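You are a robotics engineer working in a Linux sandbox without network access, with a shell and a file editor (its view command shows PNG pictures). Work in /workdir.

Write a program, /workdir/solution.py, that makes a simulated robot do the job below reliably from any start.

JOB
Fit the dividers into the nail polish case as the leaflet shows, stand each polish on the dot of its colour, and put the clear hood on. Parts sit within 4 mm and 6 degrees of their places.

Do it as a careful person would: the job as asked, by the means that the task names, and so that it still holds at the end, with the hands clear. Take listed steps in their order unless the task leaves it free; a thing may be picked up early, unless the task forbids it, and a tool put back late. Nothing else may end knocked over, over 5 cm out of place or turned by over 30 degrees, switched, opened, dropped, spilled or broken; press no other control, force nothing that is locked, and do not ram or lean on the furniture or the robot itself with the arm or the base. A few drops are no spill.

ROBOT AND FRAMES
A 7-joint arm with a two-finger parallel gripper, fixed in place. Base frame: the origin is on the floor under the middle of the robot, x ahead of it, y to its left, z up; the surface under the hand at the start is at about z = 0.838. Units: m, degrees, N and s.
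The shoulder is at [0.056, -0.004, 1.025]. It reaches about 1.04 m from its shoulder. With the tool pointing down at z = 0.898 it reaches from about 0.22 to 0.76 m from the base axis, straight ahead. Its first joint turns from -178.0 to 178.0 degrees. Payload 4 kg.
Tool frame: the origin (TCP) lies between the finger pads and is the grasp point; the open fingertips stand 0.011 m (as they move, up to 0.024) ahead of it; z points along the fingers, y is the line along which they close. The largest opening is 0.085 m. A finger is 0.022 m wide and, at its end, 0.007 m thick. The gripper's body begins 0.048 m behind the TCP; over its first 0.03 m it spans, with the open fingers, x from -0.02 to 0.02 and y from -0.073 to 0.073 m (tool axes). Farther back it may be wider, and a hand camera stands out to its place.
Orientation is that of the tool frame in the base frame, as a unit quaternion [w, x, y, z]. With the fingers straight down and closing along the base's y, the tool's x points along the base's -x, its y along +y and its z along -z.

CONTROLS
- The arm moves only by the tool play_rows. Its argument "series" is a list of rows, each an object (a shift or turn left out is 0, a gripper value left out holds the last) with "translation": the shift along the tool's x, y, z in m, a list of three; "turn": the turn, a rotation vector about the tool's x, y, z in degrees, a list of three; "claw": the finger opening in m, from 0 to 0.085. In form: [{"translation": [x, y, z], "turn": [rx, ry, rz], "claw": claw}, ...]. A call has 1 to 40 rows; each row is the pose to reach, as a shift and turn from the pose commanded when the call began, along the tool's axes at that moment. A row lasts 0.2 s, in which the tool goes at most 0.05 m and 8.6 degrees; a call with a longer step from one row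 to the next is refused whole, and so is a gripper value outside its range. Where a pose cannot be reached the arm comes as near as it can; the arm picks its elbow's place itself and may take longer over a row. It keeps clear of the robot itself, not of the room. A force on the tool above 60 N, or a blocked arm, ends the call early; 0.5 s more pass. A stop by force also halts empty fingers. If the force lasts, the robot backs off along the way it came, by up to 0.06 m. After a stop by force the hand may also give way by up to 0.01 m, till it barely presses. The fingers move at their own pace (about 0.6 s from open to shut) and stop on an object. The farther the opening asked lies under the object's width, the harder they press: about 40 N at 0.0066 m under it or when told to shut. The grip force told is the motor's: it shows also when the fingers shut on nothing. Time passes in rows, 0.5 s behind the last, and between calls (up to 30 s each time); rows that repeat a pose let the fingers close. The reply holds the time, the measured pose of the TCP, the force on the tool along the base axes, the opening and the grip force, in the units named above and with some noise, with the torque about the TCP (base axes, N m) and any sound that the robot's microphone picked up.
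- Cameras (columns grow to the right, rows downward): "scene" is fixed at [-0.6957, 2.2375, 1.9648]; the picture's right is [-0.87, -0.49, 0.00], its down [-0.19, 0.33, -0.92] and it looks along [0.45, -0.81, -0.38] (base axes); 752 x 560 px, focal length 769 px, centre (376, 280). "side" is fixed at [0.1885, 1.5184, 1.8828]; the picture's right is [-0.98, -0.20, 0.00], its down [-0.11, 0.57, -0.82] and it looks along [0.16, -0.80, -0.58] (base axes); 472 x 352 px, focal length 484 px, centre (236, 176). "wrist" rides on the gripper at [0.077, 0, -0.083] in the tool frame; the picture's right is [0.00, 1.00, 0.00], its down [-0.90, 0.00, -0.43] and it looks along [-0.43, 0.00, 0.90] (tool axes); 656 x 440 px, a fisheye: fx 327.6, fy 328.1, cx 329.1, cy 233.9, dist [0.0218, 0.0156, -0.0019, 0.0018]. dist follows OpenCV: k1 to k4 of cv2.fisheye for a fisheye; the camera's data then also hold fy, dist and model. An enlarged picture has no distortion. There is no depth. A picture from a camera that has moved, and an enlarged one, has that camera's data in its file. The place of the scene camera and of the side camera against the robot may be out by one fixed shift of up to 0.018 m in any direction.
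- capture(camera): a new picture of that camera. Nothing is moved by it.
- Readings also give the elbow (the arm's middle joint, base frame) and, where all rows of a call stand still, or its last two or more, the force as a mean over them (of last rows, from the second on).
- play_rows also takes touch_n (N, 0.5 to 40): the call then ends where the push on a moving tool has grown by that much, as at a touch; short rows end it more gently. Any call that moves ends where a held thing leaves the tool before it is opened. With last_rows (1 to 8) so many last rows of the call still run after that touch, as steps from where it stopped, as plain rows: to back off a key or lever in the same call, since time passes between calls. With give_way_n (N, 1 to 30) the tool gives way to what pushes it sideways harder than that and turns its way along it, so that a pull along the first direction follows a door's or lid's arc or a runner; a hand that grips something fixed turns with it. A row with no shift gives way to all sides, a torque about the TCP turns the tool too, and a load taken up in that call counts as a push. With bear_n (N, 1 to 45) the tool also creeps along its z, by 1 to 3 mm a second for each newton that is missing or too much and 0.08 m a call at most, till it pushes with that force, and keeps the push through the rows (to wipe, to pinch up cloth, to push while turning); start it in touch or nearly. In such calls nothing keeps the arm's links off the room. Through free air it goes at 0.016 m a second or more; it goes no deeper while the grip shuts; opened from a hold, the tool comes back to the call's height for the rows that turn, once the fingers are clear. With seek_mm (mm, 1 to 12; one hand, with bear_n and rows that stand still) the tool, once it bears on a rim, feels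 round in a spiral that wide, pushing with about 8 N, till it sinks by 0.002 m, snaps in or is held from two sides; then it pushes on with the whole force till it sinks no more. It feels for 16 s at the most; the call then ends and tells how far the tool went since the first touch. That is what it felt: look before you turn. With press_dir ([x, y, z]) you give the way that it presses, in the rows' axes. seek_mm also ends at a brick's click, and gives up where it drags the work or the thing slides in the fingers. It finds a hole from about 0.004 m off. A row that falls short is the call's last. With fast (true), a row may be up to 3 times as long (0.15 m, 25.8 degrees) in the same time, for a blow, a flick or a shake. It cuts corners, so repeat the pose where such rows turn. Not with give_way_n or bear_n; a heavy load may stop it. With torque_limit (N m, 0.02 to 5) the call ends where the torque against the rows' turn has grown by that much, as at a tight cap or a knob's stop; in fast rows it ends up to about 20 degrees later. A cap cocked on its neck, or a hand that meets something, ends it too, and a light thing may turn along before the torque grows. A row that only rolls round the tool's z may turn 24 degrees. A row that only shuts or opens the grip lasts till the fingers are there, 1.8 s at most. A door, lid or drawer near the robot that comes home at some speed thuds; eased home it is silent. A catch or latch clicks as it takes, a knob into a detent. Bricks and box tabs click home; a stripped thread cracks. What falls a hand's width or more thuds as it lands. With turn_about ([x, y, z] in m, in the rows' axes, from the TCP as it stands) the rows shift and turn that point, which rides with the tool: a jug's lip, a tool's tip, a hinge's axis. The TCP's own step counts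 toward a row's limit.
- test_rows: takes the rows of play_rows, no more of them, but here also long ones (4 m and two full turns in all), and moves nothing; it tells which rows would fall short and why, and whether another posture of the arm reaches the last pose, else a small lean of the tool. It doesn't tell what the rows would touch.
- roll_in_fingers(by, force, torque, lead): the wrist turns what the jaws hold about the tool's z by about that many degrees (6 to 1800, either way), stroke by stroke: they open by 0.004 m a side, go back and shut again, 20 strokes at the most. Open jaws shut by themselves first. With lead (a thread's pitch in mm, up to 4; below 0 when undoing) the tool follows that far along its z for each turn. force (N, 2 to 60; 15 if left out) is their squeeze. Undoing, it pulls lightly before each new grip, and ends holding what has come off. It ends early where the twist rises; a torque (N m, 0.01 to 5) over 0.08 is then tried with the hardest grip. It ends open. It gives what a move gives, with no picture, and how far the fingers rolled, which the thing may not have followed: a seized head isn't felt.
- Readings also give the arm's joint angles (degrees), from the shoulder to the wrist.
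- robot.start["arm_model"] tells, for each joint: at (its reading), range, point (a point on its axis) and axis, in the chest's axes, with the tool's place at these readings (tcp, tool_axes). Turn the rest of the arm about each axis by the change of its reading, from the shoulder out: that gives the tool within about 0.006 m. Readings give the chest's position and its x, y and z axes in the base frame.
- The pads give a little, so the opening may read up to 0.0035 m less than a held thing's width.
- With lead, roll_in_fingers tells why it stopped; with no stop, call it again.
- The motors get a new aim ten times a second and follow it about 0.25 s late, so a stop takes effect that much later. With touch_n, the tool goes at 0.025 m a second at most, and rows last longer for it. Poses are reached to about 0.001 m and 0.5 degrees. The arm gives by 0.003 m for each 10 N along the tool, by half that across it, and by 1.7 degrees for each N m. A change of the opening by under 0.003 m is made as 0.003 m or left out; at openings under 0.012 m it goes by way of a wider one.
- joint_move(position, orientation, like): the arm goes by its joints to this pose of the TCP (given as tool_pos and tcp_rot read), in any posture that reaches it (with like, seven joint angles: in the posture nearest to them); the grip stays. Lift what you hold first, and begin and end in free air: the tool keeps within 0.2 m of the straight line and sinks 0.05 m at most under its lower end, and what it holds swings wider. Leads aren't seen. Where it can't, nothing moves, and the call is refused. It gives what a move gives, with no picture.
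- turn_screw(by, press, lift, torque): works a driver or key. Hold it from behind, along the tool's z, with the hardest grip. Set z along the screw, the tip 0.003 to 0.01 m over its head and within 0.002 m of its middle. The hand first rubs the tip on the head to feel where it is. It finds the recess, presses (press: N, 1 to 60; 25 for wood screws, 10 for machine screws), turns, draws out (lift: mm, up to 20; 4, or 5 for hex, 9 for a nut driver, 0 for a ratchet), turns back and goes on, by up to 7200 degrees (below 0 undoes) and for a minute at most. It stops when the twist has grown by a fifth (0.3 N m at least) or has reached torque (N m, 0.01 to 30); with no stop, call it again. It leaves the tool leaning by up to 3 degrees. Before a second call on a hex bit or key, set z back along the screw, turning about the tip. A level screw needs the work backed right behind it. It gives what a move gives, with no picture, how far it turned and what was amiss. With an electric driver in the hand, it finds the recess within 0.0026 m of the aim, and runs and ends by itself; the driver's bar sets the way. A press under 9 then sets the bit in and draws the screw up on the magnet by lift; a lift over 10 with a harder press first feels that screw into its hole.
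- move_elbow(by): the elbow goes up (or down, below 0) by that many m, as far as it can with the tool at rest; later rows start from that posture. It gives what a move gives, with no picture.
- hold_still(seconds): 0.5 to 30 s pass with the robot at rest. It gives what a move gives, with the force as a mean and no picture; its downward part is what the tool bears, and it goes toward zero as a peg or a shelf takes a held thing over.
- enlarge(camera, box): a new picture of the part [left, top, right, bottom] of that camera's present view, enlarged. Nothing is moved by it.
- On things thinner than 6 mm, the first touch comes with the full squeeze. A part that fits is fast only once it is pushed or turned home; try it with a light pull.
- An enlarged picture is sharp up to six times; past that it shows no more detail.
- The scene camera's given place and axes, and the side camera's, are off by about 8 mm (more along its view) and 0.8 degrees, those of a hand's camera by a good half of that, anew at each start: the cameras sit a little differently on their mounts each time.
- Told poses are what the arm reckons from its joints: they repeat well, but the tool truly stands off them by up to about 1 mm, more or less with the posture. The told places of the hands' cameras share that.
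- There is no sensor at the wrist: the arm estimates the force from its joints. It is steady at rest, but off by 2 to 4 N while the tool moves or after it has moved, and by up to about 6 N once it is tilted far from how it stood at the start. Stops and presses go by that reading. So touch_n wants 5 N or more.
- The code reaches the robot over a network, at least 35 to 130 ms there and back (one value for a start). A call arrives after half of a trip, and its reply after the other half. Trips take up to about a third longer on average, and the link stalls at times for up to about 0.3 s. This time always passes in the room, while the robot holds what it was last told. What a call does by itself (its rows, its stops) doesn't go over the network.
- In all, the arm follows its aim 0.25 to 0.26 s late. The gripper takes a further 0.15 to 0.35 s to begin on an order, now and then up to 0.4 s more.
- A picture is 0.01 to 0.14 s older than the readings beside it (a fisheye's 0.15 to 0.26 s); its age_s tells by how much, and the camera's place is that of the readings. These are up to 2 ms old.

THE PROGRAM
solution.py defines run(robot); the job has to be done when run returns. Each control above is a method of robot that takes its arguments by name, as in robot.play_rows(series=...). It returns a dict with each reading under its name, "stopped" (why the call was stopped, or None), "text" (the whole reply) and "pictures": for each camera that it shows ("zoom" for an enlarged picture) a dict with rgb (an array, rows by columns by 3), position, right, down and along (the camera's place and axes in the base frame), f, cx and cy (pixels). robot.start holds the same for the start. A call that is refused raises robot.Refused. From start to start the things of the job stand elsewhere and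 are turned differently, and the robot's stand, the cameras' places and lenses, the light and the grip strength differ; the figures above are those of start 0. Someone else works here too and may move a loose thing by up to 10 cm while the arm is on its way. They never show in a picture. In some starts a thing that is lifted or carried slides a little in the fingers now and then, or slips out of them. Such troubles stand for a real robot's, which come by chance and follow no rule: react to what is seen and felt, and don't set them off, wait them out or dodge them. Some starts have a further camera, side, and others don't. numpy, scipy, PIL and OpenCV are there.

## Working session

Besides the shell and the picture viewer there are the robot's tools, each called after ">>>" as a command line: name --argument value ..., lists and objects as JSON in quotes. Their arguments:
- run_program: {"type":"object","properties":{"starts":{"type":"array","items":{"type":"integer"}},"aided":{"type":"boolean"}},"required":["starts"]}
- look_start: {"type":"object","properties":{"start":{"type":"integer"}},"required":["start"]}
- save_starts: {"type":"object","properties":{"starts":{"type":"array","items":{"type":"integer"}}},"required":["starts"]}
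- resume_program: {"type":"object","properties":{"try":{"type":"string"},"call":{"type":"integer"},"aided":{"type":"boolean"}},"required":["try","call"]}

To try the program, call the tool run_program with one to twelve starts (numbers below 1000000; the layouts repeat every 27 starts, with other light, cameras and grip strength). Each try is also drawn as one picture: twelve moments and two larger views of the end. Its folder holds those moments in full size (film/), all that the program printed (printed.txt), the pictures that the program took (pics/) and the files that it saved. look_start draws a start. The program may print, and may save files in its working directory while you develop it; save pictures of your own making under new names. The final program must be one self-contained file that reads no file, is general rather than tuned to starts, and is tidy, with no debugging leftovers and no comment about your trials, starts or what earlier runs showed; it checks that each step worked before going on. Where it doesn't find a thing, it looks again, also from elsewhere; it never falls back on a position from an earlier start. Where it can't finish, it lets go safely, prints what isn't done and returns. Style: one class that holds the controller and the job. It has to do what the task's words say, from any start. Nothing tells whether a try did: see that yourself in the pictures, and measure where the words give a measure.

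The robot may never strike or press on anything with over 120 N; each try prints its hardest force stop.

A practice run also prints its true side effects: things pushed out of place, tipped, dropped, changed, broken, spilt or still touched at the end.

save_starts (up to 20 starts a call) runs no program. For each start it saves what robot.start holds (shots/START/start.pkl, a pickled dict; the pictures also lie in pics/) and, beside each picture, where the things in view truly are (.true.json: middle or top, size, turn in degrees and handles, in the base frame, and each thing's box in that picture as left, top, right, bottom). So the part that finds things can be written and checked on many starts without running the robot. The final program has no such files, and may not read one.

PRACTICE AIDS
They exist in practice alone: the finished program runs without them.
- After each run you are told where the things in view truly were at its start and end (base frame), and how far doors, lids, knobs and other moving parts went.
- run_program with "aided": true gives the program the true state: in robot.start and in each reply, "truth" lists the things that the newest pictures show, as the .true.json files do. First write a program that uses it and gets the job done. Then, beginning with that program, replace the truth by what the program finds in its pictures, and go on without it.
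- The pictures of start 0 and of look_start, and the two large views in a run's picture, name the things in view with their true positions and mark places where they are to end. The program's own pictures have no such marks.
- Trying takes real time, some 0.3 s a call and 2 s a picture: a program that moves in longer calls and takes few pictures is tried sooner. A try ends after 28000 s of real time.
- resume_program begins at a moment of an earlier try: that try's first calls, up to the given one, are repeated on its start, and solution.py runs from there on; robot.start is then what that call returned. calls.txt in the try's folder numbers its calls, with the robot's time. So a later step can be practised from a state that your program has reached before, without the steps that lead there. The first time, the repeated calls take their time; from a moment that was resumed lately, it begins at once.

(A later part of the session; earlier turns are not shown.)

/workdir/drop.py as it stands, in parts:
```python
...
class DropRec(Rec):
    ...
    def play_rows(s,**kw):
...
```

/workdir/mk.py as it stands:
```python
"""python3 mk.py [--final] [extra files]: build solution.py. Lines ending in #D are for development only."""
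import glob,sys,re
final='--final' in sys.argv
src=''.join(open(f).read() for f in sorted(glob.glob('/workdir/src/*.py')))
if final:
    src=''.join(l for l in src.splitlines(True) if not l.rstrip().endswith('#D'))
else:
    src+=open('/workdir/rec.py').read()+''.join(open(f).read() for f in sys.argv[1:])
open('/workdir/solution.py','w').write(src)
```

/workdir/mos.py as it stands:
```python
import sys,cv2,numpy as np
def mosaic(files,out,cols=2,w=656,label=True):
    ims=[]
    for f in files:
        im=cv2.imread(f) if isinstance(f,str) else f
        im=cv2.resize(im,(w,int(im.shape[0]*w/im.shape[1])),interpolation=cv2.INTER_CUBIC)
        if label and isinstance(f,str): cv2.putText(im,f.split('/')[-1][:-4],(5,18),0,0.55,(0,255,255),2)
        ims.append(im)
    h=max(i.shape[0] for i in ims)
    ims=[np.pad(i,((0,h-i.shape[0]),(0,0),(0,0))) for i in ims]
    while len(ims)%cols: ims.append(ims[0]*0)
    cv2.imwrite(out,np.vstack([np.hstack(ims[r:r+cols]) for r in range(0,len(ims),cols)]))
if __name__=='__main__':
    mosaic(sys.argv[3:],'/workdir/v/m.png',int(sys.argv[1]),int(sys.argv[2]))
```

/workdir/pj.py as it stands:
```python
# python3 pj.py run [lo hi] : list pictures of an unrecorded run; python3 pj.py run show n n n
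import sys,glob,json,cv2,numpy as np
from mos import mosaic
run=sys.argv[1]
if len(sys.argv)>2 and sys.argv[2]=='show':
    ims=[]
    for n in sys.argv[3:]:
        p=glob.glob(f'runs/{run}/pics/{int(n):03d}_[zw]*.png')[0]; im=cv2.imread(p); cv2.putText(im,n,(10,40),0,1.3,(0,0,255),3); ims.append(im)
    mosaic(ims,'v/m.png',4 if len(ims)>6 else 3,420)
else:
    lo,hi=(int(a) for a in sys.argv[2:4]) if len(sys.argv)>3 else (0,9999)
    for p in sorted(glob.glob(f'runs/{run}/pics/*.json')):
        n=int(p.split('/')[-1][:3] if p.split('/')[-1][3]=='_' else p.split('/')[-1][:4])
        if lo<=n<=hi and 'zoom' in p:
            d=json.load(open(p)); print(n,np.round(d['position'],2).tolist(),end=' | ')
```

```bash
cd /workdir; python3 pj.py 044_start255 60 999; echo; awk 'NR>=60' runs/044_start255/calls.txt | awk '{printf "%s", substr($4,1,1); if ($1%20==0) printf "[%s]", $1}'; echo; cat src/e_plan.py
```

```text
68 [0.44, 0.4, 1.27] | 70 [0.44, 0.18, 1.27] | 73 [0.57, 0.29, 1.27] | 75 [0.46, 0.32, 1.27] | 78 [0.46, 0.1, 1.27] | 80 [0.59, 0.21, 1.27] | 83 [0.46, 0.45, 1.27] | 85 [0.46, 0.23, 1.27] | 87 [0.59, 0.34, 1.27] | 90 [0.67, -0.18, 1.05] | 138 [0.42, 0.11, 1.27] | 140 [0.48, 0.06, 1.17] | 142 [0.48, -0.08, 1.17] | 143 [0.48, -0.08, 1.17] | 146 [0.44, 0.4, 1.27] | 148 [0.44, 0.18, 1.27] | 150 [0.57, 0.29, 1.27] | 152 [0.46, 0.32, 1.27] | 155 [0.46, 0.1, 1.27] | 157 [0.59, 0.21, 1.27] | 159 [0.46, 0.46, 1.27] | 162 [0.46, 0.24, 1.27] | 164 [0.59, 0.34, 1.27] | 167 [0.41, -0.05, 1.27] | 169 [0.41, -0.27, 1.27] | 171 [0.52, -0.16, 1.27] | 174 [0.52, -0.18, 1.27] | 176 [0.52, -0.4, 1.27] | 178 [0.62, -0.29, 1.27] | 189 [0.41, -0.07, 1.27] | 192 [0.41, -0.29, 1.27] | 194 [0.41, -0.18, 1.27] | 197 [0.56, -0.14, 1.07] | 204 [0.56, -0.32, 1.1] | 212 [0.56, -0.32, 1.11]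 | 215 [0.33, -0.49, 0.92] | 259 [0.42, 0.11, 1.27] | 262 [0.48, 0.06, 1.17] | 264 [0.48, -0.08, 1.17] | 265 [0.48, -0.08, 1.17] | 268 [0.44, 0.4, 1.27] | 270 [0.44, 0.18, 1.27] | 272 [0.57, 0.29, 1.27] | 274 [0.46, 0.32, 1.27] | 277 [0.46, 0.1, 1.27] | 279 [0.59, 0.21, 1.27] | 281 [0.46, 0.45, 1.27] | 283 [0.46, 0.24, 1.27] | 285 [0.59, 0.34, 1.27] | 288 [0.42, -0.29, 1.27] | 291 [0.42, -0.51, 1.27] | 293 [0.55, -0.4, 1.27] | 295 [0.66, -0.44, 1.14] | 303 [0.38, -0.4, 1.14] | 310 [0.38, -0.4, 1.13] | 312 [0.53, -0.48, 1.06] | 318 [0.52, -0.45, 1.06] | 358 [0.42, 0.11, 1.27] | 360 [0.48, 0.06, 1.17] | 362 [0.48, -0.08, 1.17] | 363 [0.48, -0.08, 1.17] | 365 [0.44, 0.4, 1.27] | 367 [0.44, 0.18, 1.27] | 369 [0.57, 0.29, 1.27] | 371 [0.46, 0.32, 1.27] | 373 [0.46, 0.1, 1.27] | 375 [0.59, 0.21, 1.27] | 378 [0.46, 0.46, 1.27] | 380 [0.46, 0.23, 1.27] | 382 [0.59, 0.34, 1.27] | 384 [0.42, -0.29, 1.27] | 386 [0.41, -0.51, 1.27] | 388 [0.55, -0.4, 1.27] | 397 [0.42, -0.33, 1.27] | 399 [0.42, -0.51, 1.27] | 401 [0.55, -0.44, 1.27] | 410 [0.42, -0.36, 1.27] | 412 [0.42, -0.51, 1.27] | 414 [0.55, -0.47, 1.27] | 451 [0.42, 0.11, 1.27] | 453 [0.48, 0.06, 1.17] | 456 [0.48, -0.08, 1.17] | 457 [0.48, -0.08, 1.17] | 460 [0.44, 0.4, 1.27] | 462 [0.44, 0.18, 1.27] | 464 [0.57, 0.29, 1.27] | 466 [0.46, 0.32, 1.27] | 468 [0.46, 0.1, 1.27] | 470 [0.59, 0.21, 1.27] | 472 [0.46, 0.45, 1.27] | 474 [0.46, 0.23, 1.27] | 476 [0.59, 0.34, 1.27] | 480 [0.42, -0.35, 1.27] | 482 [0.42, -0.51, 1.27] | 484 [0.55, -0.46, 1.27] | 486 [0.51, -0.37, 1.03] | 494 [0.29, -0.28, 1.07] | 502 [0.29, -0.28, 1.08] | 506 [0.29, -0.04, 0.92] | 
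p[60]epepepepepepeppppppp[80]pcpcpcpcpcpjcpcpcpcp[100]cpcpcpcpcpcpcepepeep[120]epepepepepepepepepep[140]epepepepeppppppppepj[160]epepeppppppeppppppep[180]peppppppjcpcpcpcpcpj[200]cpjcpcpcpcpcpcpcpcpc[220]pcepepeepjepepepepep[240]epepepepepjepepepppp[260]ppeppppppepeppppeppp[280]pppcpcpcpcpcpcpcpcpc[300]pcpcpcpcpcpcpcepepee[320]pepepepepepepepepepe[340]pepepppppppepepepppp[360]pppepepeppcpcpcpcpcp[380]jcpjcpcpcpcpcpcpcpcp[400]cpcepepeepjepepepepe[420]pepepepepjepepepeppp[440]ppppeppppppepppepppp[460]ppppp


# ------------------------------------------------------------------ planning

SPARE = 0.014
TIGHT = 0.2


def seat_of(name):
    """Where a part belongs, in the case's axes."""
    kind, side = kind_of(name), 1 if name.endswith('1') else -1
    if kind in DOTS:
        return flat_pose(*PITCH * DOTS[kind], 0.0, 0.0)
    if kind == 'grey':
        return flat_pose(0.0, side * SLOT['brown'], 0.0, 0.0)
    return flat_pose(side * SLOT['grey'], 0.0, 0.0, np.pi / 2) if kind == 'brown' else np.eye(4)


def rise_of(name):
    """How high over a place a part is brought before it is lowered."""
    return 0.075 if kind_of(name) in LENGTH else 0.09


def turns_of(name, frame):
    """The turns about its own z that leave a part the same."""
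    count = 2 if name not in DOTS else 24 if tilt_of(frame) < 10 else 72
    return np.array([flat_pose(0, 0, 0, 2 * np.pi * k / count) for k in range(count)])


def grasp_at(point, width, inset, axes, cost, dip=0.0):
    """A way to hold a part, the fingertips by inset beyond a point of it; they go on by dip till they touch down."""
    return Record(tool=pose(point - (reach_of_tips(width) - inset) * axes[:, 2], axes), width=width, cost=cost, dip=dip)


def grasps_of(name, frame):
    """Ways to hold a part, with the tool's pose in the part's axes."""
    def leaning(lean, yaw=0):
        return hand_axes(np.radians(yaw), np.radians(lean))

    if name == 'hood':
        return [grasp_at((KNOB_TOP - 0.009) * UP, 2 * KNOB, 0.010 - abs(lean) / 7000, leaning(lean, yaw), 0.0)
                for yaw in range(0, 180, 15) for lean in range(-40, 41, 10)]
    if has_fallen(name, frame):
        by_faces = [grasp_at(np.array([x, 0, WALL]), PLATE, inset, leaning(lean), 40 * abs(x) - 60 * inset, 0.0015)
                    for x in (-0.04, 0.0, 0.04) for lean in range(-30, 31, 10) for inset in (0.018, 0.013, 0.008)]
        half, sideways = LENGTH[kind_of(name)] / 2, spin([np.pi / 2, 0, 0])
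        by_edges = [grasp_at(MIDDLE + [x, 0, 0], WALL, -abs(lean) / 5300, sideways @ leaning(lean, yaw),
                             30 * abs(x) + abs(lean) / 5, 0.002) for lean in (0, -18, 18) for yaw in (0, 180)
                    for x in np.linspace(-1, 1, 7 if lean else 15) * (half - (0.012 if lean else 0.003))]
        return by_faces + by_edges
    if name not in DOTS:
        return [grasp_at((WALL - 0.008) * UP, PLATE, inset, leaning(lean), -60 * inset)
                for lean in range(-30, 31, 5) for inset in (0.014, 0.009, 0.004)]
    widest = 45 if tilt_of(frame) < 10 else 130
    grasps = [grasp_at(height * UP, width, inset, leaning(lean), cost - 60 * inset)
              for lean in range(-widest, widest + 1, 5)
              for height, width, cost in ((0.058, 0.016, 0.0), (0.016, 0.0296, 0.3)) for inset in (0.010, 0.007, 0.004)]
    if tilt_of(frame) > 45:
        grasps += [grasp_at(0.007 * UP, 0.0296, 0.005, leaning(side * lean), 0.6)
                   for side in (-1, 1) for lean in range(115, 181, 5)]
        grasps += [grasp_at(TALL / 2 * UP, TALL, inset, spin([side * np.pi / 2, 0, 0]), 2.0 - 60 * inset)
                   for side in (-1, 1) for inset in (0.007, 0.004)]
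    return grasps


def ease_of(room, things, name, frame, tools, rises, width):
    """How easily the open hand comes down its rise to each pose on a part: 1 is with comfort, 0 means touching."""
    balls = hand_balls(width + SPARE) + [0, 0, reach_of_tips(width) - reach_of_tips(width + SPARE), 0]
    others = {other: place for other, place in things.items() if other != name}
    ease = np.minimum(slack(tools) / 6, 3.0)
    for part in (0.0, 1.0, 0.5, 0.25, 0.75, 0.12):
        alive = ease > TIGHT
        if alive.any():
            raised = tools[alive]
            raised[:, :3, 3] += part * rises[alive]
            clears_part = room_at(None, {name: frame}, raised, balls) > (0.003 if width == TALL else 0.007)
            ease[alive] = np.min([ease[alive], slack(raised) / 6, room_at(room, others, raised, balls) / 0.01,
                                  3.0 * clears_part], 0)
    return ease


def best_turns(room, things, name, frame, grasps, slanting=False):
    """For each grasp of a part at this pose: the best merit, its ease, and the turn of the part that gives it.
    The hand comes straight down or, slanting, along its fingers."""
    turns, found = turns_of(name, frame), []
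    for grasp in grasps:
        tools = frame @ turns @ grasp.tool
        rises = -0.12 * tools[:, :3, 2] if slanting else np.tile(rise_of(name) * UP, (len(tools), 1))
        ease = ease_of(room, things, name, frame, tools, rises, grasp.width)
        lean = np.degrees(np.arccos(np.clip(-tools[:, 2, 2], -1, 1)))
        awkward = (lean / 35) ** 1.5 + (joints_for(tools)[6] / 130) ** 2
        merit = 10 * np.minimum(ease, 1) + np.minimum(ease, 2) - awkward - 2 * slanting
        k = np.argmax(merit)
        found.append(Record(grasp=grasp, merit=merit[k], ease=ease[k], turn=turns[k], rise=rises[k]))
    return [option for option in found if option.ease > TIGHT]


def plan_move(room, things, name, goals, slanting=False):
    """The best way to take a part to one of the goals, given as (pose, cost), or None."""
    grasps = grasps_of(name, things[name])
    picks = {id(pick.grasp): pick for pick in best_turns(room, things, name, things[name], grasps, slanting)}
    plans = []
    for goal, cost in goals:
        for put in best_turns(room, things, name, goal, [pick.grasp for pick in picks.values()]):
            pick = picks[id(put.grasp)]
            merit = pick.merit + put.merit - cost - put.grasp.cost
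            plans.append(Record(name=name, grasp=put.grasp, pick=pick.turn, rise=pick.rise, goal=goal,
                                pick_ease=pick.ease, ease=min(pick.ease, put.ease), merit=merit))
            plans[-1].put = put.turn  #D
    return best_of(plans)


def ease_in(plan):
    return plan.ease if plan else 0.0


def best_of(plans):
    return max(filter(None, plans), key=lambda plan: plan.merit, default=None)


def resting_places(room, things, name):
    """Goals on the bare counter: upright, or for a lying bottle also lying another way."""
    frame, others = things[name], {other: place for other, place in things.items() if other != name}
    upright = flat_pose(*frame[:2, 3], COUNTER, azimuth(frame[:3, 0]))
    goals = [(shifted(upright, shift), 1.5 + 3 * np.linalg.norm(shift))
             for shift in free_spots(room, others, upright, name, 4)]
    if tilt_of(frame) > 45:
        for turn in (-np.pi / 2, np.pi / 2):
            lying = lying_polish(frame[:3, 3], azimuth(frame[:3, 3] - SHOULDER) + turn)
            goals += [(shifted(lying, shift), 8.0) for shift in free_spots(room, others, lying, name, 1)]
    return goals


def ledges_of(hood):
    """Poses in which a divider lies flat on the hood, its top edge so far out that its faces can be pinched."""
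    outs = [heading(k * np.pi / 2) for k in range(4)]
    return [hood @ pose(out * (abs(out) @ HOOD + 0.014 - WALL) + (HOOD[2] + PLATE / 2) * UP,
                        np.column_stack([np.cross(UP, out), UP, out])) for out in outs]


def brink_cost(room, frame):
    """The cost of handling a part so near the counter's front edge that it could fall to the floor."""
    away = room.row[:3, 1]
    return 7 * ramp(frame[:3, 3] @ away - np.percentile(room.grid[room.counter] @ away, 0.5), 0.13, 0.06)


def plan_rescue(room, things, name, seat):
    """The next move for a fallen divider: by its faces to its seat, else by its edges onto the hood,
    which may first have to go to a place with room beside it."""
    def onward(there):
        return plan_move(room, there, name, [(seat, 0.0)], slanting=True)

    def laying(hood, least):
        there = {**things, 'hood': hood}
        nexts = [(ledge, onward({**there, name: ledge})) for ledge in ledges_of(hood)]
        goals = [(ledge, brink_cost(room, ledge) - then.merit) for ledge, then in nexts if ease_in(then) > least]
        move = plan_move(room, there, name, goals, slanting=True)
        return move and Record(**{**vars(move), 'ease': move.pick_ease})

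    plan = onward(things)
    if ease_in(plan) > 0.35 or 'hood' not in things:
        return plan
    plan = max(plan, laying(things['hood'], 0.55), key=ease_in)
    if ease_in(plan) > 0.35 or things[name][2, 3] > COUNTER + HOOD[2]:
        return plan
    for hood, _ in resting_places(room, things, 'hood'):
        if np.linalg.norm((hood - things['hood'])[:3, 3]) > 0.02 and ease_in(laying(hood, 0.65)) > ease_in(plan) + 0.22:
            return plan_move(room, things, 'hood', [(hood, 0.0)]) or plan
    return plan


def plan_shove(room, things, name):
    """The best way to slide a fallen divider lengthwise into the open with the shut fingers, or None."""
    frame, others = things[name], {other: place for other, place in things.items() if other != name}
    half, balls, plans = LENGTH[kind_of(name)] / 2, thing_balls(name), []
    for sign, length in product((-1, 1), (0.03, 0.06, 0.09, 0.12)):
        way = sign * heading(azimuth(frame[:3, 0]))
        slid = np.array([shifted(frame, part * length * way + 0.008 * UP) for part in np.linspace(0, 1, 40)])
        gaps, ending = room_at(room, others, slid, balls), carry(np.linalg.inv(room.row), slid[-1, :3, 3])
        if gaps.min() < min(gaps[0], 0.0) - 0.003 or ending[1] < -0.2:
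            continue
        over = carry(slid[-1], MIDDLE) + reach_of_tips(WALL) * UP
        hands = np.array([pose(over, hand_axes(azimuth(way) + yaw)) for yaw in (0, np.pi)])
        leeway = np.minimum(room_at(room, others, hands, hand_balls(WALL + SPARE)),
                            0.68 - np.linalg.norm((over - SHOULDER)[:2]))
        gain = 100 * np.clip(leeway.max(), -0.02, 0.02) + 4 * length
        for height, aside, yaw in product((0.005, 0.011, 0.017, 0.029), (-0.007, 0.0, 0.007), np.arange(4) * np.pi / 2):
            end = carry(frame, np.array([-sign * half, 0.0, height])) + aside * np.cross(UP, way)
            start = pose(end - 0.02 * way + reach_of_tips(0.0) * UP, hand_axes(azimuth(way) + yaw))
            tools = np.array([shifted(start, part * shift) for shift in (0.09 * UP, (length + 0.01) * way)
                              for part in np.linspace(0, 1, 12)])
            ease = min(slack(tools).min() / 6, room_at(room, others, tools, hand_balls(0.0)).min() / 0.01, 1.0)
            plans.append(Record(start=start, shift=(length + 0.01) * way, ease=ease,
                                merit=ease + gain - 20 * (abs(height - WALL / 2) + abs(aside))))
    return best_of([plan for plan in plans if plan.ease > TIGHT])


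def plan_way(room, things, name, seat):
    """The best plan that brings a part to its seat, if one is given, or else to a better place on the counter."""
    if has_fallen(name, things[name]):
        return plan_rescue(room, things, name, seat)
    goals = [] if seat is None else [(seat, 0.0)]
    plan = plan_move(room, things, name, goals) if goals else None
    if not goals or name in DOTS and ease_in(plan) < 1:
        goals += resting_places(room, things, name)
        plan = plan_move(room, things, name, goals)
    if name in DOTS and ease_in(plan) < 0.8:
        plan = best_of([plan, plan_move(room, things, name, goals, slanting=True)])
    return plan


def plan_route(room, things, start, end, balls):
    """The lowest way from start to end on which the balls keep clear of everything, and its ease."""
    def drawn_in(tool, z, radius):
        offset = level(tool[:3, 3] - SHOULDER, 0.0)
        return pose(level(SHOULDER + unit(offset) * min(np.linalg.norm(offset), radius), z), tool[:3, :3])

    def upright(tool):
        turn = np.arccos(np.clip(-tool[2, 2], -1, 1)) * unit(np.cross(tool[:3, 2], -UP))
        return pose(tool[:3, 3], spin(turn) @ tool[:3, :3])

    ends = np.array([start, end])
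    room_at_ends, leeway = room_at(room, things, ends, balls) - 0.002, min(slack(ends).min() - 3, 3)
    routes = []
    for lift, radius, levelled in product((0.0, 0.013, 0.03, 0.06, 0.11, 0.18), (1.0, 0.58, 0.48), (False, True)):
        heights = np.maximum(ends[:, 2, 3], min(ends[:, 2, 3].min() + lift, 1.18))
        first, last = (drawn_in(tool, z, radius) for tool, z in zip(ends, heights))
        stops = [first, upright(first), upright(last), last] if levelled else [first, last]
        path = straight(start, first) + [tool for a, b in zip(stops, stops[1:]) for tool in [a] + swung(a, b)]
        path += [last] + straight(last, end)
        dense = np.array([tool for a, b in zip([start] + path, path) for tool in straight(a, b, 0.012, 3.0)])
        from_ends = np.linalg.norm(dense[:, None, :3, 3] - ends[:, :3, 3], axis=-1)
        wanted = np.minimum(0.035, np.min(room_at_ends + 0.25 * from_ends, 1))
        ease = 1 + min(np.min((room_at(room, things, dense, balls) - wanted) / np.maximum(wanted, 0.01)),
                       (slack(dense).min() - leeway) / 8)
        routes.append((min(ease, 1) - 0.01 * len(routes), path))
        if ease >= 0.95:
            break
    return max(routes, key=lambda route: route[0])
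```

View /workdir/runs/044_start255/film.png

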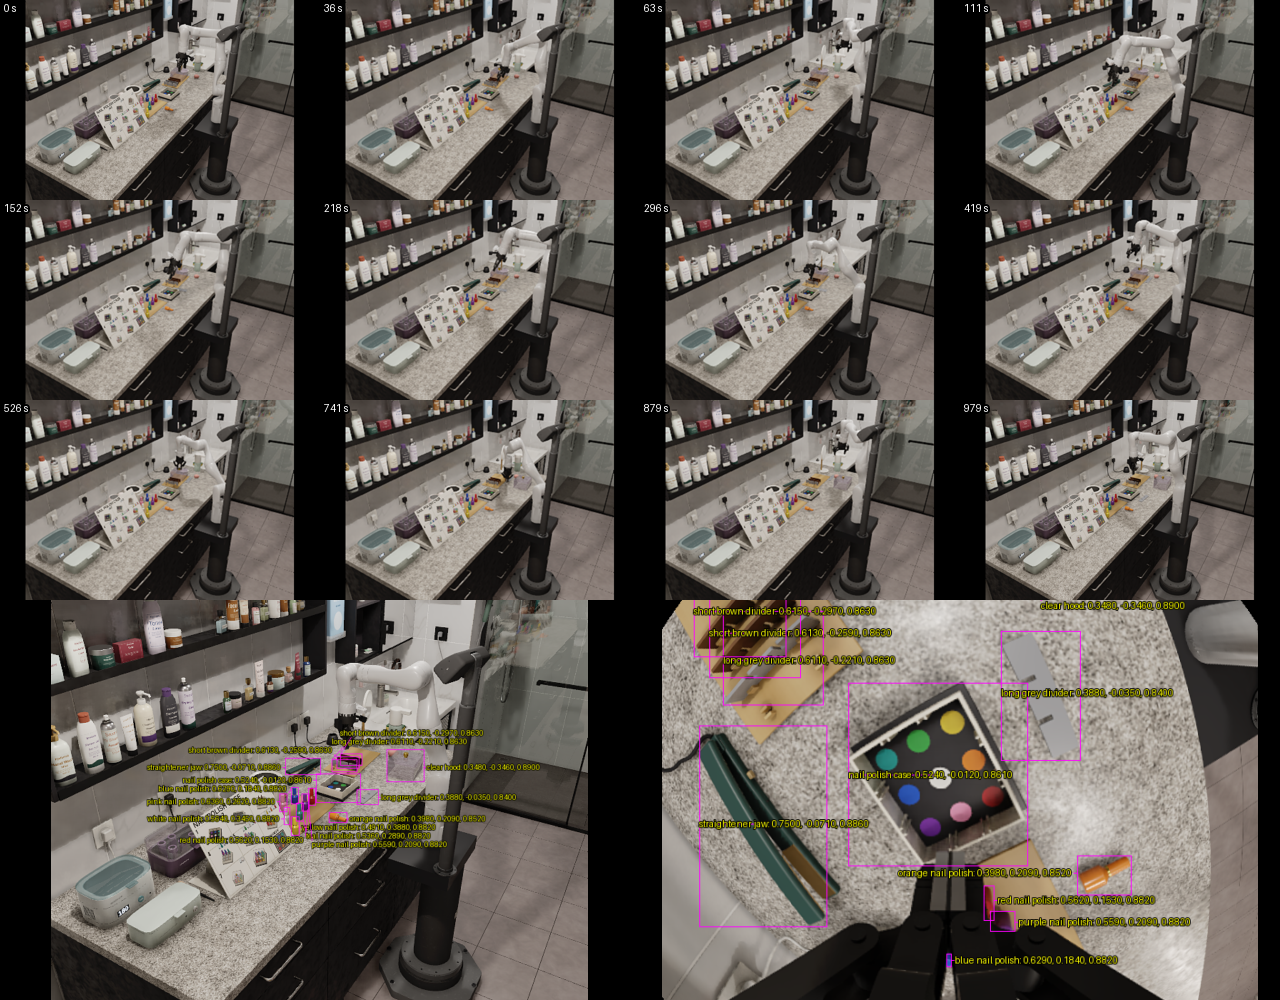

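```bash
cd /workdir && python3 pj.py 044_start255 show 90 171 194 197 204 212 215 293 295 312 318 388 414 486 502 506
```

```text
(no output)
```

View /workdir/v/m.png

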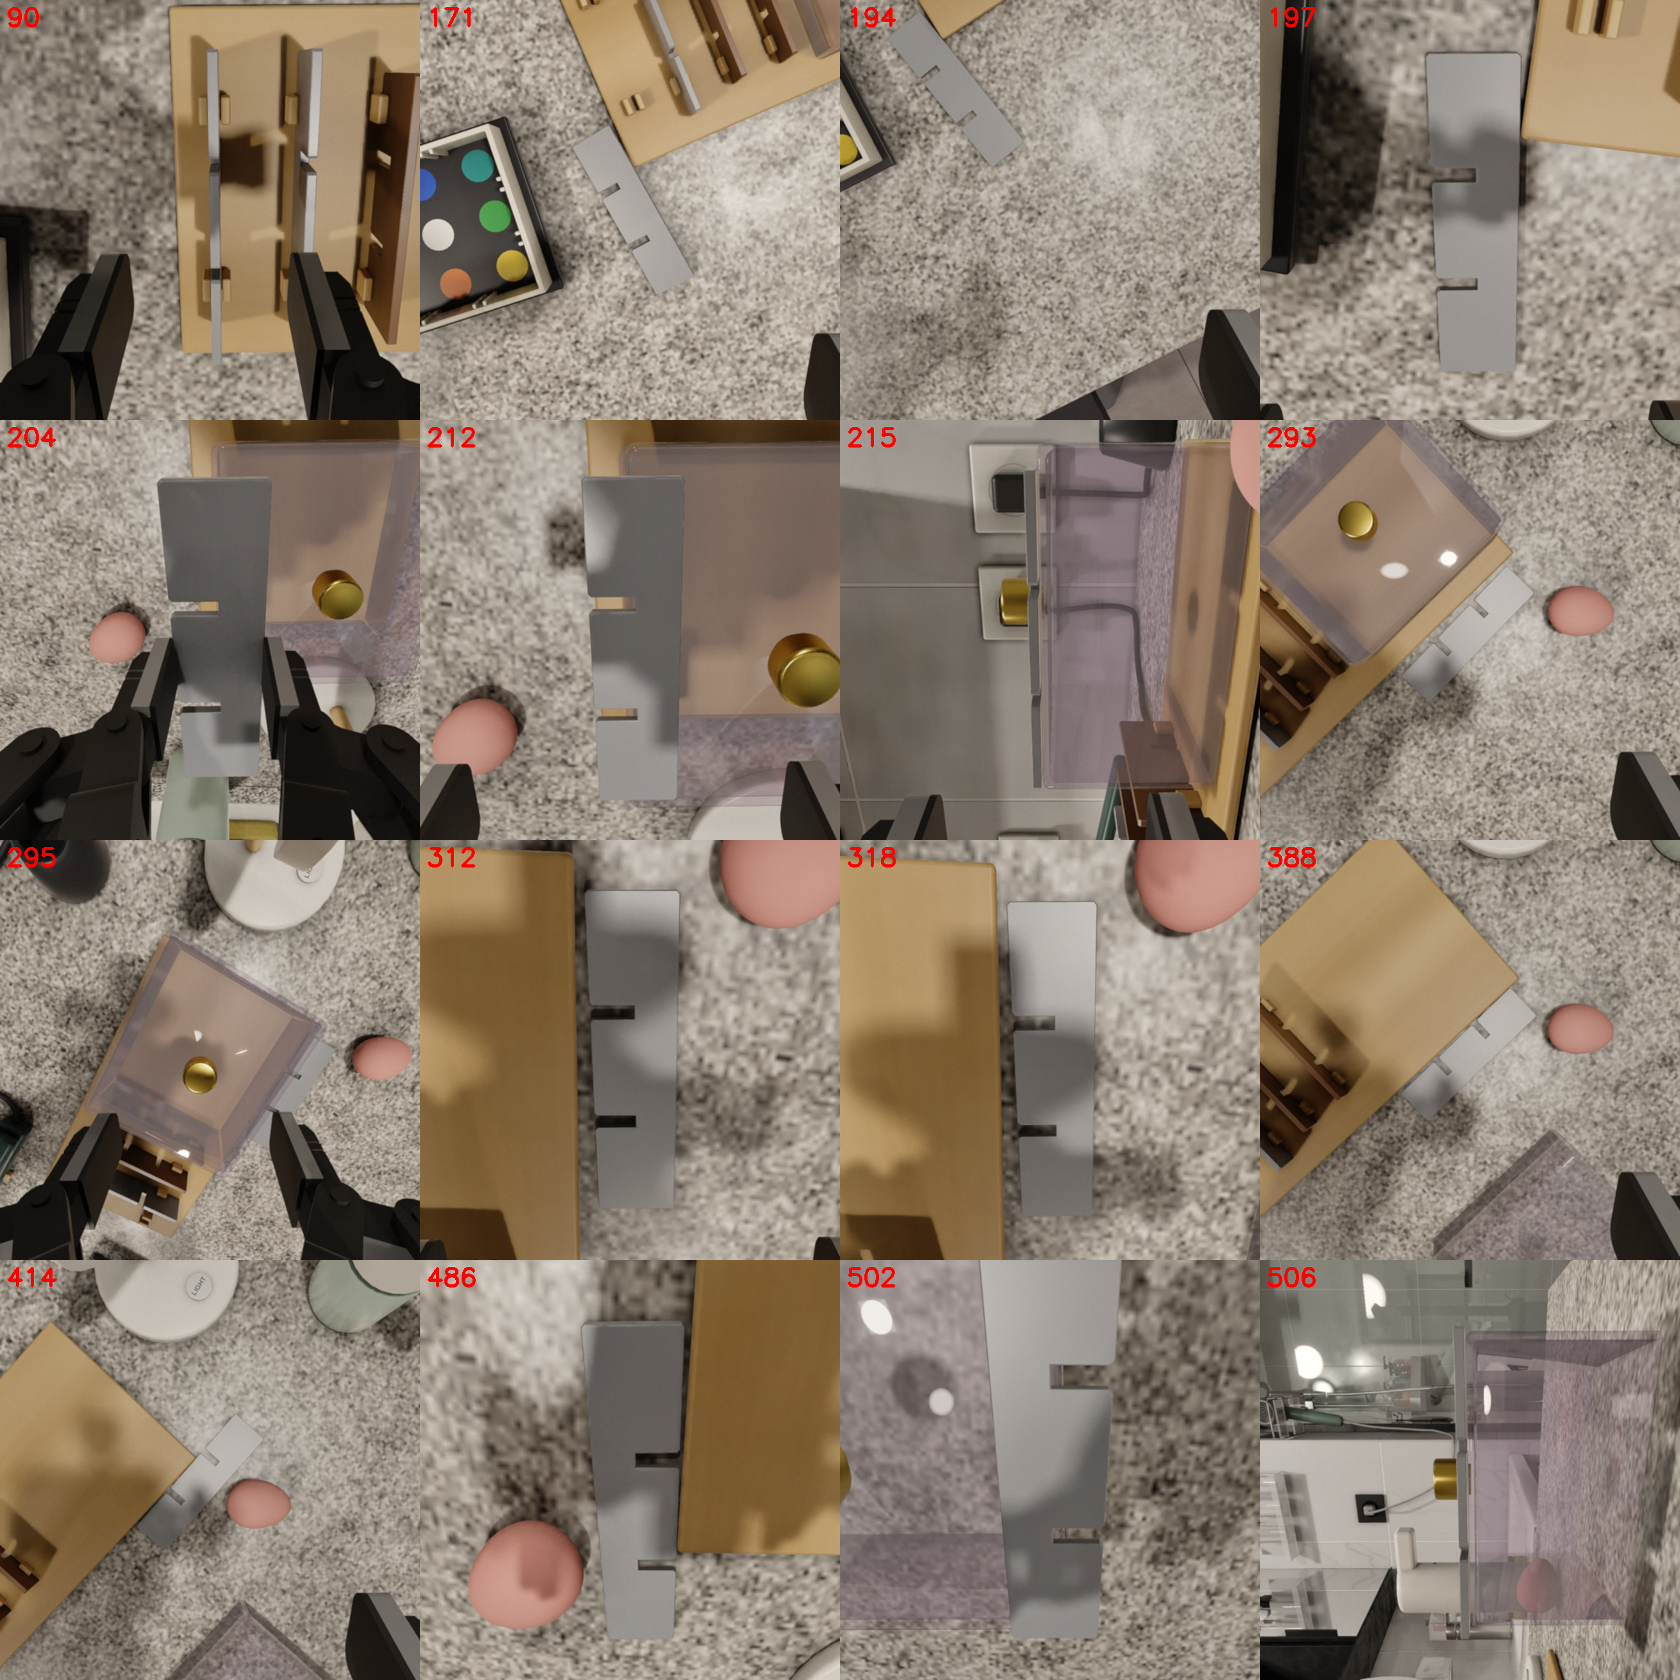

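```bash
cd /workdir && sed -n 180,190p runs/044_start255/calls.txt && cat > solution.py <<'EOF'
def run(robot):
    print(robot.start['text'][:900])
    robot.capture(camera='wrist')
    robot.enlarge(camera='wrist', box=[200, 180, 460, 440])
    r = robot.play_rows(series=[{'claw': 0.0}] * 3)
    print(r['text'][:700])
    robot.enlarge(camera='wrist', box=[200, 180, 460, 440])
    r = robot.hold_still(seconds=1)
    print(r['text'][:400])
EOF
```

```text
180 367.2 s play_rows
181 369.4 s play_rows
182 369.4 s enlarge
183 370.8 s play_rows
184 375.5 s play_rows
185 377.2 s play_rows
186 378.8 s play_rows
187 381.9 s play_rows
188 389.5 s play_rows
189 391.9 s joint_move
190 392.0 s capture
```

>>> resume_program --try "044_start255" --call 184 --aided true

```text
start 255: the program ran to its end; ended at 379 s after 5 calls; force stops 0; side effects: np long is still touched; picture: runs/045_start255/film.png
truly, at the start (base frame, m): nail polish case middle [0.524, -0.012, 0.861], turned -91.0 degrees; long grey divider middle [0.61, -0.182, 0.863], turned 4.0 degrees; short brown divider middle [0.616, -0.258, 0.863], turned 4.0 degrees; long grey divider middle [0.613, -0.22, 0.863], turned 4.0 degrees; short brown divider middle [0.619, -0.295, 0.863], turned 4.0 degrees; blue nail polish middle [0.629, 0.184, 0.882], turned -161.0 degrees; yellow nail polish middle [0.491, 0.388, 0.882], turned -118.0 degrees; pink nail polish middle [0.636, 0.262, 0.882], turned 38.0 degrees; teal nail polish middle [0.536, 0.289, 0.882], turned 9.0 degrees; red nail polish middle [0.562, 0.153, 0.882], turned 30.0 degrees; white nail polish middle [0.564, 0.345, 0.882], turned -120.0 degrees; purple nail polish middle [0.559, 0.209, 0.882], turned 99.0 degrees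; orange nail polish middle [0.398, 0.209, 0.852], turned -91.0 degrees; green nail polish middle [0.615, 0.345, 0.882], turned -90.0 degrees; clear hood middle [0.626, -0.395, 0.898], turned -86.0 degrees; polish board middle [0.555, 0.255, 0.842], turned -90.0 degrees
truly, at the end (base frame, m): nail polish case middle [0.524, -0.012, 0.861], turned -91.0 degrees; long grey divider middle [0.561, -0.4, 0.936], turned 95.0 degrees; short brown divider middle [0.616, -0.257, 0.863], turned 4.0 degrees; long grey divider middle [0.613, -0.219, 0.863], turned 4.0 degrees; short brown divider middle [0.619, -0.295, 0.863], turned 4.0 degrees; blue nail polish middle [0.629, 0.184, 0.882], turned -161.0 degrees; yellow nail polish middle [0.491, 0.388, 0.882], turned -118.0 degrees; pink nail polish middle [0.636, 0.262, 0.882], turned 38.0 degrees; teal nail polish middle [0.536, 0.289, 0.882], turned 9.0 degrees; red nail polish middle [0.562, 0.153, 0.882], turned 30.0 degrees; white nail polish middle [0.564, 0.345, 0.882], turned -120.0 degrees; purple nail polish middle [0.559, 0.209, 0.882], turned 99.0 degrees; orange nail polish middle [0.398, 0.209, 0.852], turned -91.0 degrees; green nail polish middle [0.615, 0.345, 0.882], turned -90.0 degrees; clear hood middle [0.627, -0.395, 0.898], turned -85.0 degrees; make-up sponge middle [0.474, -0.487, 0.857]
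truly, parts that move: wax warmer dial turns from 0 (shut) to 180 (open) degrees: 0 at the start, 0 to 0 on the way, 0 at the end; straightener jaw turns from 0 (shut) to 8 (open) degrees: 8 at the start, 8 to 8 on the way, 8 at the end; steamer nozzle turns from 0 (shut) to 30 (open) degrees: -0 at the start, -0 to -0 on the way, -0 at the end; make-up mirror head turns from 0 (shut) to 25 (open) degrees: 0 at the start, 0 to 0 on the way, 0 at the end
t: 375.5
tool_pos: [0.5313, -0.4018, 0.9233]
tcp_rot: [0.521, -0.52, 0.478, -0.48]
contact_force: [2.7, -0.3, -3.2]
torque: [-0.35, -0.63, 0.31]
grip_width: 0.018
grip_force: 0.3
joint angles: [-86.0, 65.9, -25.6, 101.7, -94.9, 65.3, 78.7]
elbow: [0.0809, -0.3818, 1.1991]
joints allow a turn about the tool's z of: [250.0, -100.0]
chest position: [-0.0001, -0.0001, 1.0248]
chest axes: [[1.0, 0.0, 0.0], [0.0, 1.0, 0.0], [0.0, 0.0, 1.0]]
t: 377.1
tool_pos: [0.5311, -0.4018, 0.923]
tcp_rot: [0.52, -0.519, 0.478, -0.481]
contact_force: [2.8, 0.1, -3.6]
mean force: [2.66, -0.06, -3.45]
torque: [-0.29, -0.54, 0.25]
grip_width: 0.0
grip_force: 29.8
joint angles: [-86.0, 65.9, -25.6, 101.8, -94.9, 65.3, 78.7]
elbow: [0.0809, -0.3818, 1.1991]
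joints allow a turn about the tool's z of: [250.0, -100.0]
chest position: [-0.0001, -0.0001, 1.0248]
chest axes: [[1.0, 0.0, 0.0], [0.0, 1.0, 0.0], [0.0, 0.0, 1.0]]
t: 378.7
tool_pos: [0.5311, -0.4018, 0.9231]
tcp_rot: [0.52, -0.519, 0.478, -0.481]
contact_force: [2.8, 0.0, -3.5]
mean force: [2.78, 0.06, -3.56]
torque: [-0.31, -0.55, 0.26]
grip_width: 0.0
grip_force: 29.6
joint angles: [-86.0, 65.9, -25.6, 101.8, -94.9, 65.3, 78.7]
elbow: [0.0809, -0.3818, 1.1991]
chest position: [-0.0001, -0.0001, 1.0248]
chest axes: [[1.0, 0.0, 0.0], [0.0, 1.0, 0.0], [0.0,
```

```bash
cd /workdir && cp v/sol_044.py solution.py; ls runs/045_start255/pics | tail -8; python3 - <<'EOF'
import glob,cv2
from mos import mosaic
ps=sorted(glob.glob('runs/045_start255/pics/*.png'))[-3:]+['runs/044_start255/pics/215_zoom.png']
print(ps); mosaic([cv2.imread(p) for p in ps],'v/m.png',2,700)
EOF
grep -n "^def reach_of_tips" -A6 src/*.py; grep -n "^def doubt_about" -A12 src/*.py; grep -n "^def has_fallen" -A8 src/*.py; grep -n "^def settled" -A22 src/*.py
```

```text
220_wrist.json
220_wrist.png
221_zoom.json
221_zoom.png
223_zoom.json
223_zoom.png
['runs/045_start255/pics/220_wrist.png', 'runs/045_start255/pics/221_zoom.png', 'runs/045_start255/pics/223_zoom.png', 'runs/044_start255/pics/215_zoom.png']
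src/a_head.py:134:def reach_of_tips(opening):
src/a_head.py-135-    """How far the fingertips stand ahead of the TCP."""
src/a_head.py-136-    return 0.024 - 0.93 * (0.0571 - np.sqrt(0.0571 ** 2 - (opening / 2 - 0.005) ** 2))
src/a_head.py-137-
src/a_head.py-138-
src/a_head.py-139-def corners(xs, ys, zs):
src/a_head.py-140-    return np.array([[x, y, z] for x in xs for y in ys for z in zs])
src/c_find.py:145:def doubt_about(name, frame):
src/c_find.py-146-    """How far a resting part may be from its known pose, in mm and degrees along and about its own axes."""
src/c_find.py-147-    if has_fallen(name, frame):
src/c_find.py-148-        return [1.5, 0.5, 1.5, 0.05, 1.5, 0.05] if abs(frame[2, 1]) > 0.9999 else [1.5, 1.5, 1.5, 3, 1.5, 1.5]
src/c_find.py-149-    if name not in DOTS:
src/c_find.py-150-        return [3, 3, 0.3, 0.1, 0.1, 2] if name == 'hood' else [0.7, 2, 0.05, 1, 0.05, 1.5]
src/c_find.py-151-    if tilt_of(frame) < 1:
src/c_find.py-152-        return [3, 3, 0.05, 0.01, 0.01, 0.01]
src/c_find.py-153-    return [3, 0.3, 4, 0.3, 5, 0.01] if abs(tilt_of(frame) - 90) < 0.1 else [2, 2, 2, 4, 4, 0.01]
src/c_find.py-154-
src/c_find.py-155-
src/c_find.py-156-def circle(radius, count=8):
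src/c_find.py-157-    return ring(np.zeros(3), radius, count)[:, :2]
src/c_find.py:140:def has_fallen(name, frame):
src/c_find.py-141-    """Whether a part is a divider that stands neither in the rack, nor in the case, nor on the counter."""
src/c_find.py-142-    return kind_of(name) in LENGTH and (tilt_of(frame) > 3 or frame[2, 3] > FLOOR + 0.002)
src/c_find.py-143-
src/c_find.py-144-
src/c_find.py-145-def doubt_about(name, frame):
src/c_find.py-146-    """How far a resting part may be from its known pose, in mm and degrees along and about its own axes."""
src/c_find.py-147-    if has_fallen(name, frame):
src/c_find.py-148-        return [1.5, 0.5, 1.5, 0.05, 1.5, 0.05] if abs(frame[2, 1]) > 0.9999 else [1.5, 1.5, 1.5, 3, 1.5, 1.5]
src/c_find.py:124:def settled(kind, frame):
src/c_find.py-125-    """A part's pose made exact where it nearly rests on the counter, a board or the case's floor."""
src/c_find.py-126-    middle = carry(frame, MIDDLE)
src/c_find.py-127-    for ground in (COUNTER, BOARD, FLOOR):
src/c_find.py-128-        if kind in LENGTH:
src/c_find.py-129-            if abs(frame[2, 1]) > 0.99 and abs(middle[2] - PLATE / 2 - ground) < 0.0025:
src/c_find.py-130-                long_side, face = heading(azimuth(frame[:3, 0])), np.sign(frame[2, 1]) * UP
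src/c_find.py-131-                axes = np.column_stack([long_side, face, np.cross(long_side, face)])
src/c_find.py-132-                return pose(level(middle, ground + PLATE / 2) - axes @ MIDDLE, axes)
src/c_find.py-133-        elif tilt_of(frame) < 6 and abs(frame[2, 3] - ground) < 0.0039:
src/c_find.py-134-            return flat_pose(*(middle + 0.02 * frame[:3, 2])[:2], ground, 0.0)
src/c_find.py-135-        elif abs(tilt_of(frame) - 90) < 7 and abs(middle[2] - 0.0147 - ground) < 0.004:
src/c_find.py-136-            return lying_polish(middle, azimuth(frame[:3, 2]), ground)
src/c_find.py-137-    return frame if kind in LENGTH else pose(frame[:3, 3], along(frame[:3, 2]))
src/c_find.py-138-
src/c_find.py-139-
src/c_find.py-140-def has_fallen(name, frame):
src/c_find.py-141-    """Whether a part is a divider that stands neither in the rack, nor in the case, nor on the counter."""
src/c_find.py-142-    return kind_of(name) in LENGTH and (tilt_of(frame) > 3 or frame[2, 3] > FLOOR + 0.002)
src/c_find.py-143-
src/c_find.py-144-
src/c_find.py-145-def doubt_about(name, frame):
src/c_find.py-146-    """How far a resting part may be from its known pose, in mm and degrees along and about its own axes."""
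```

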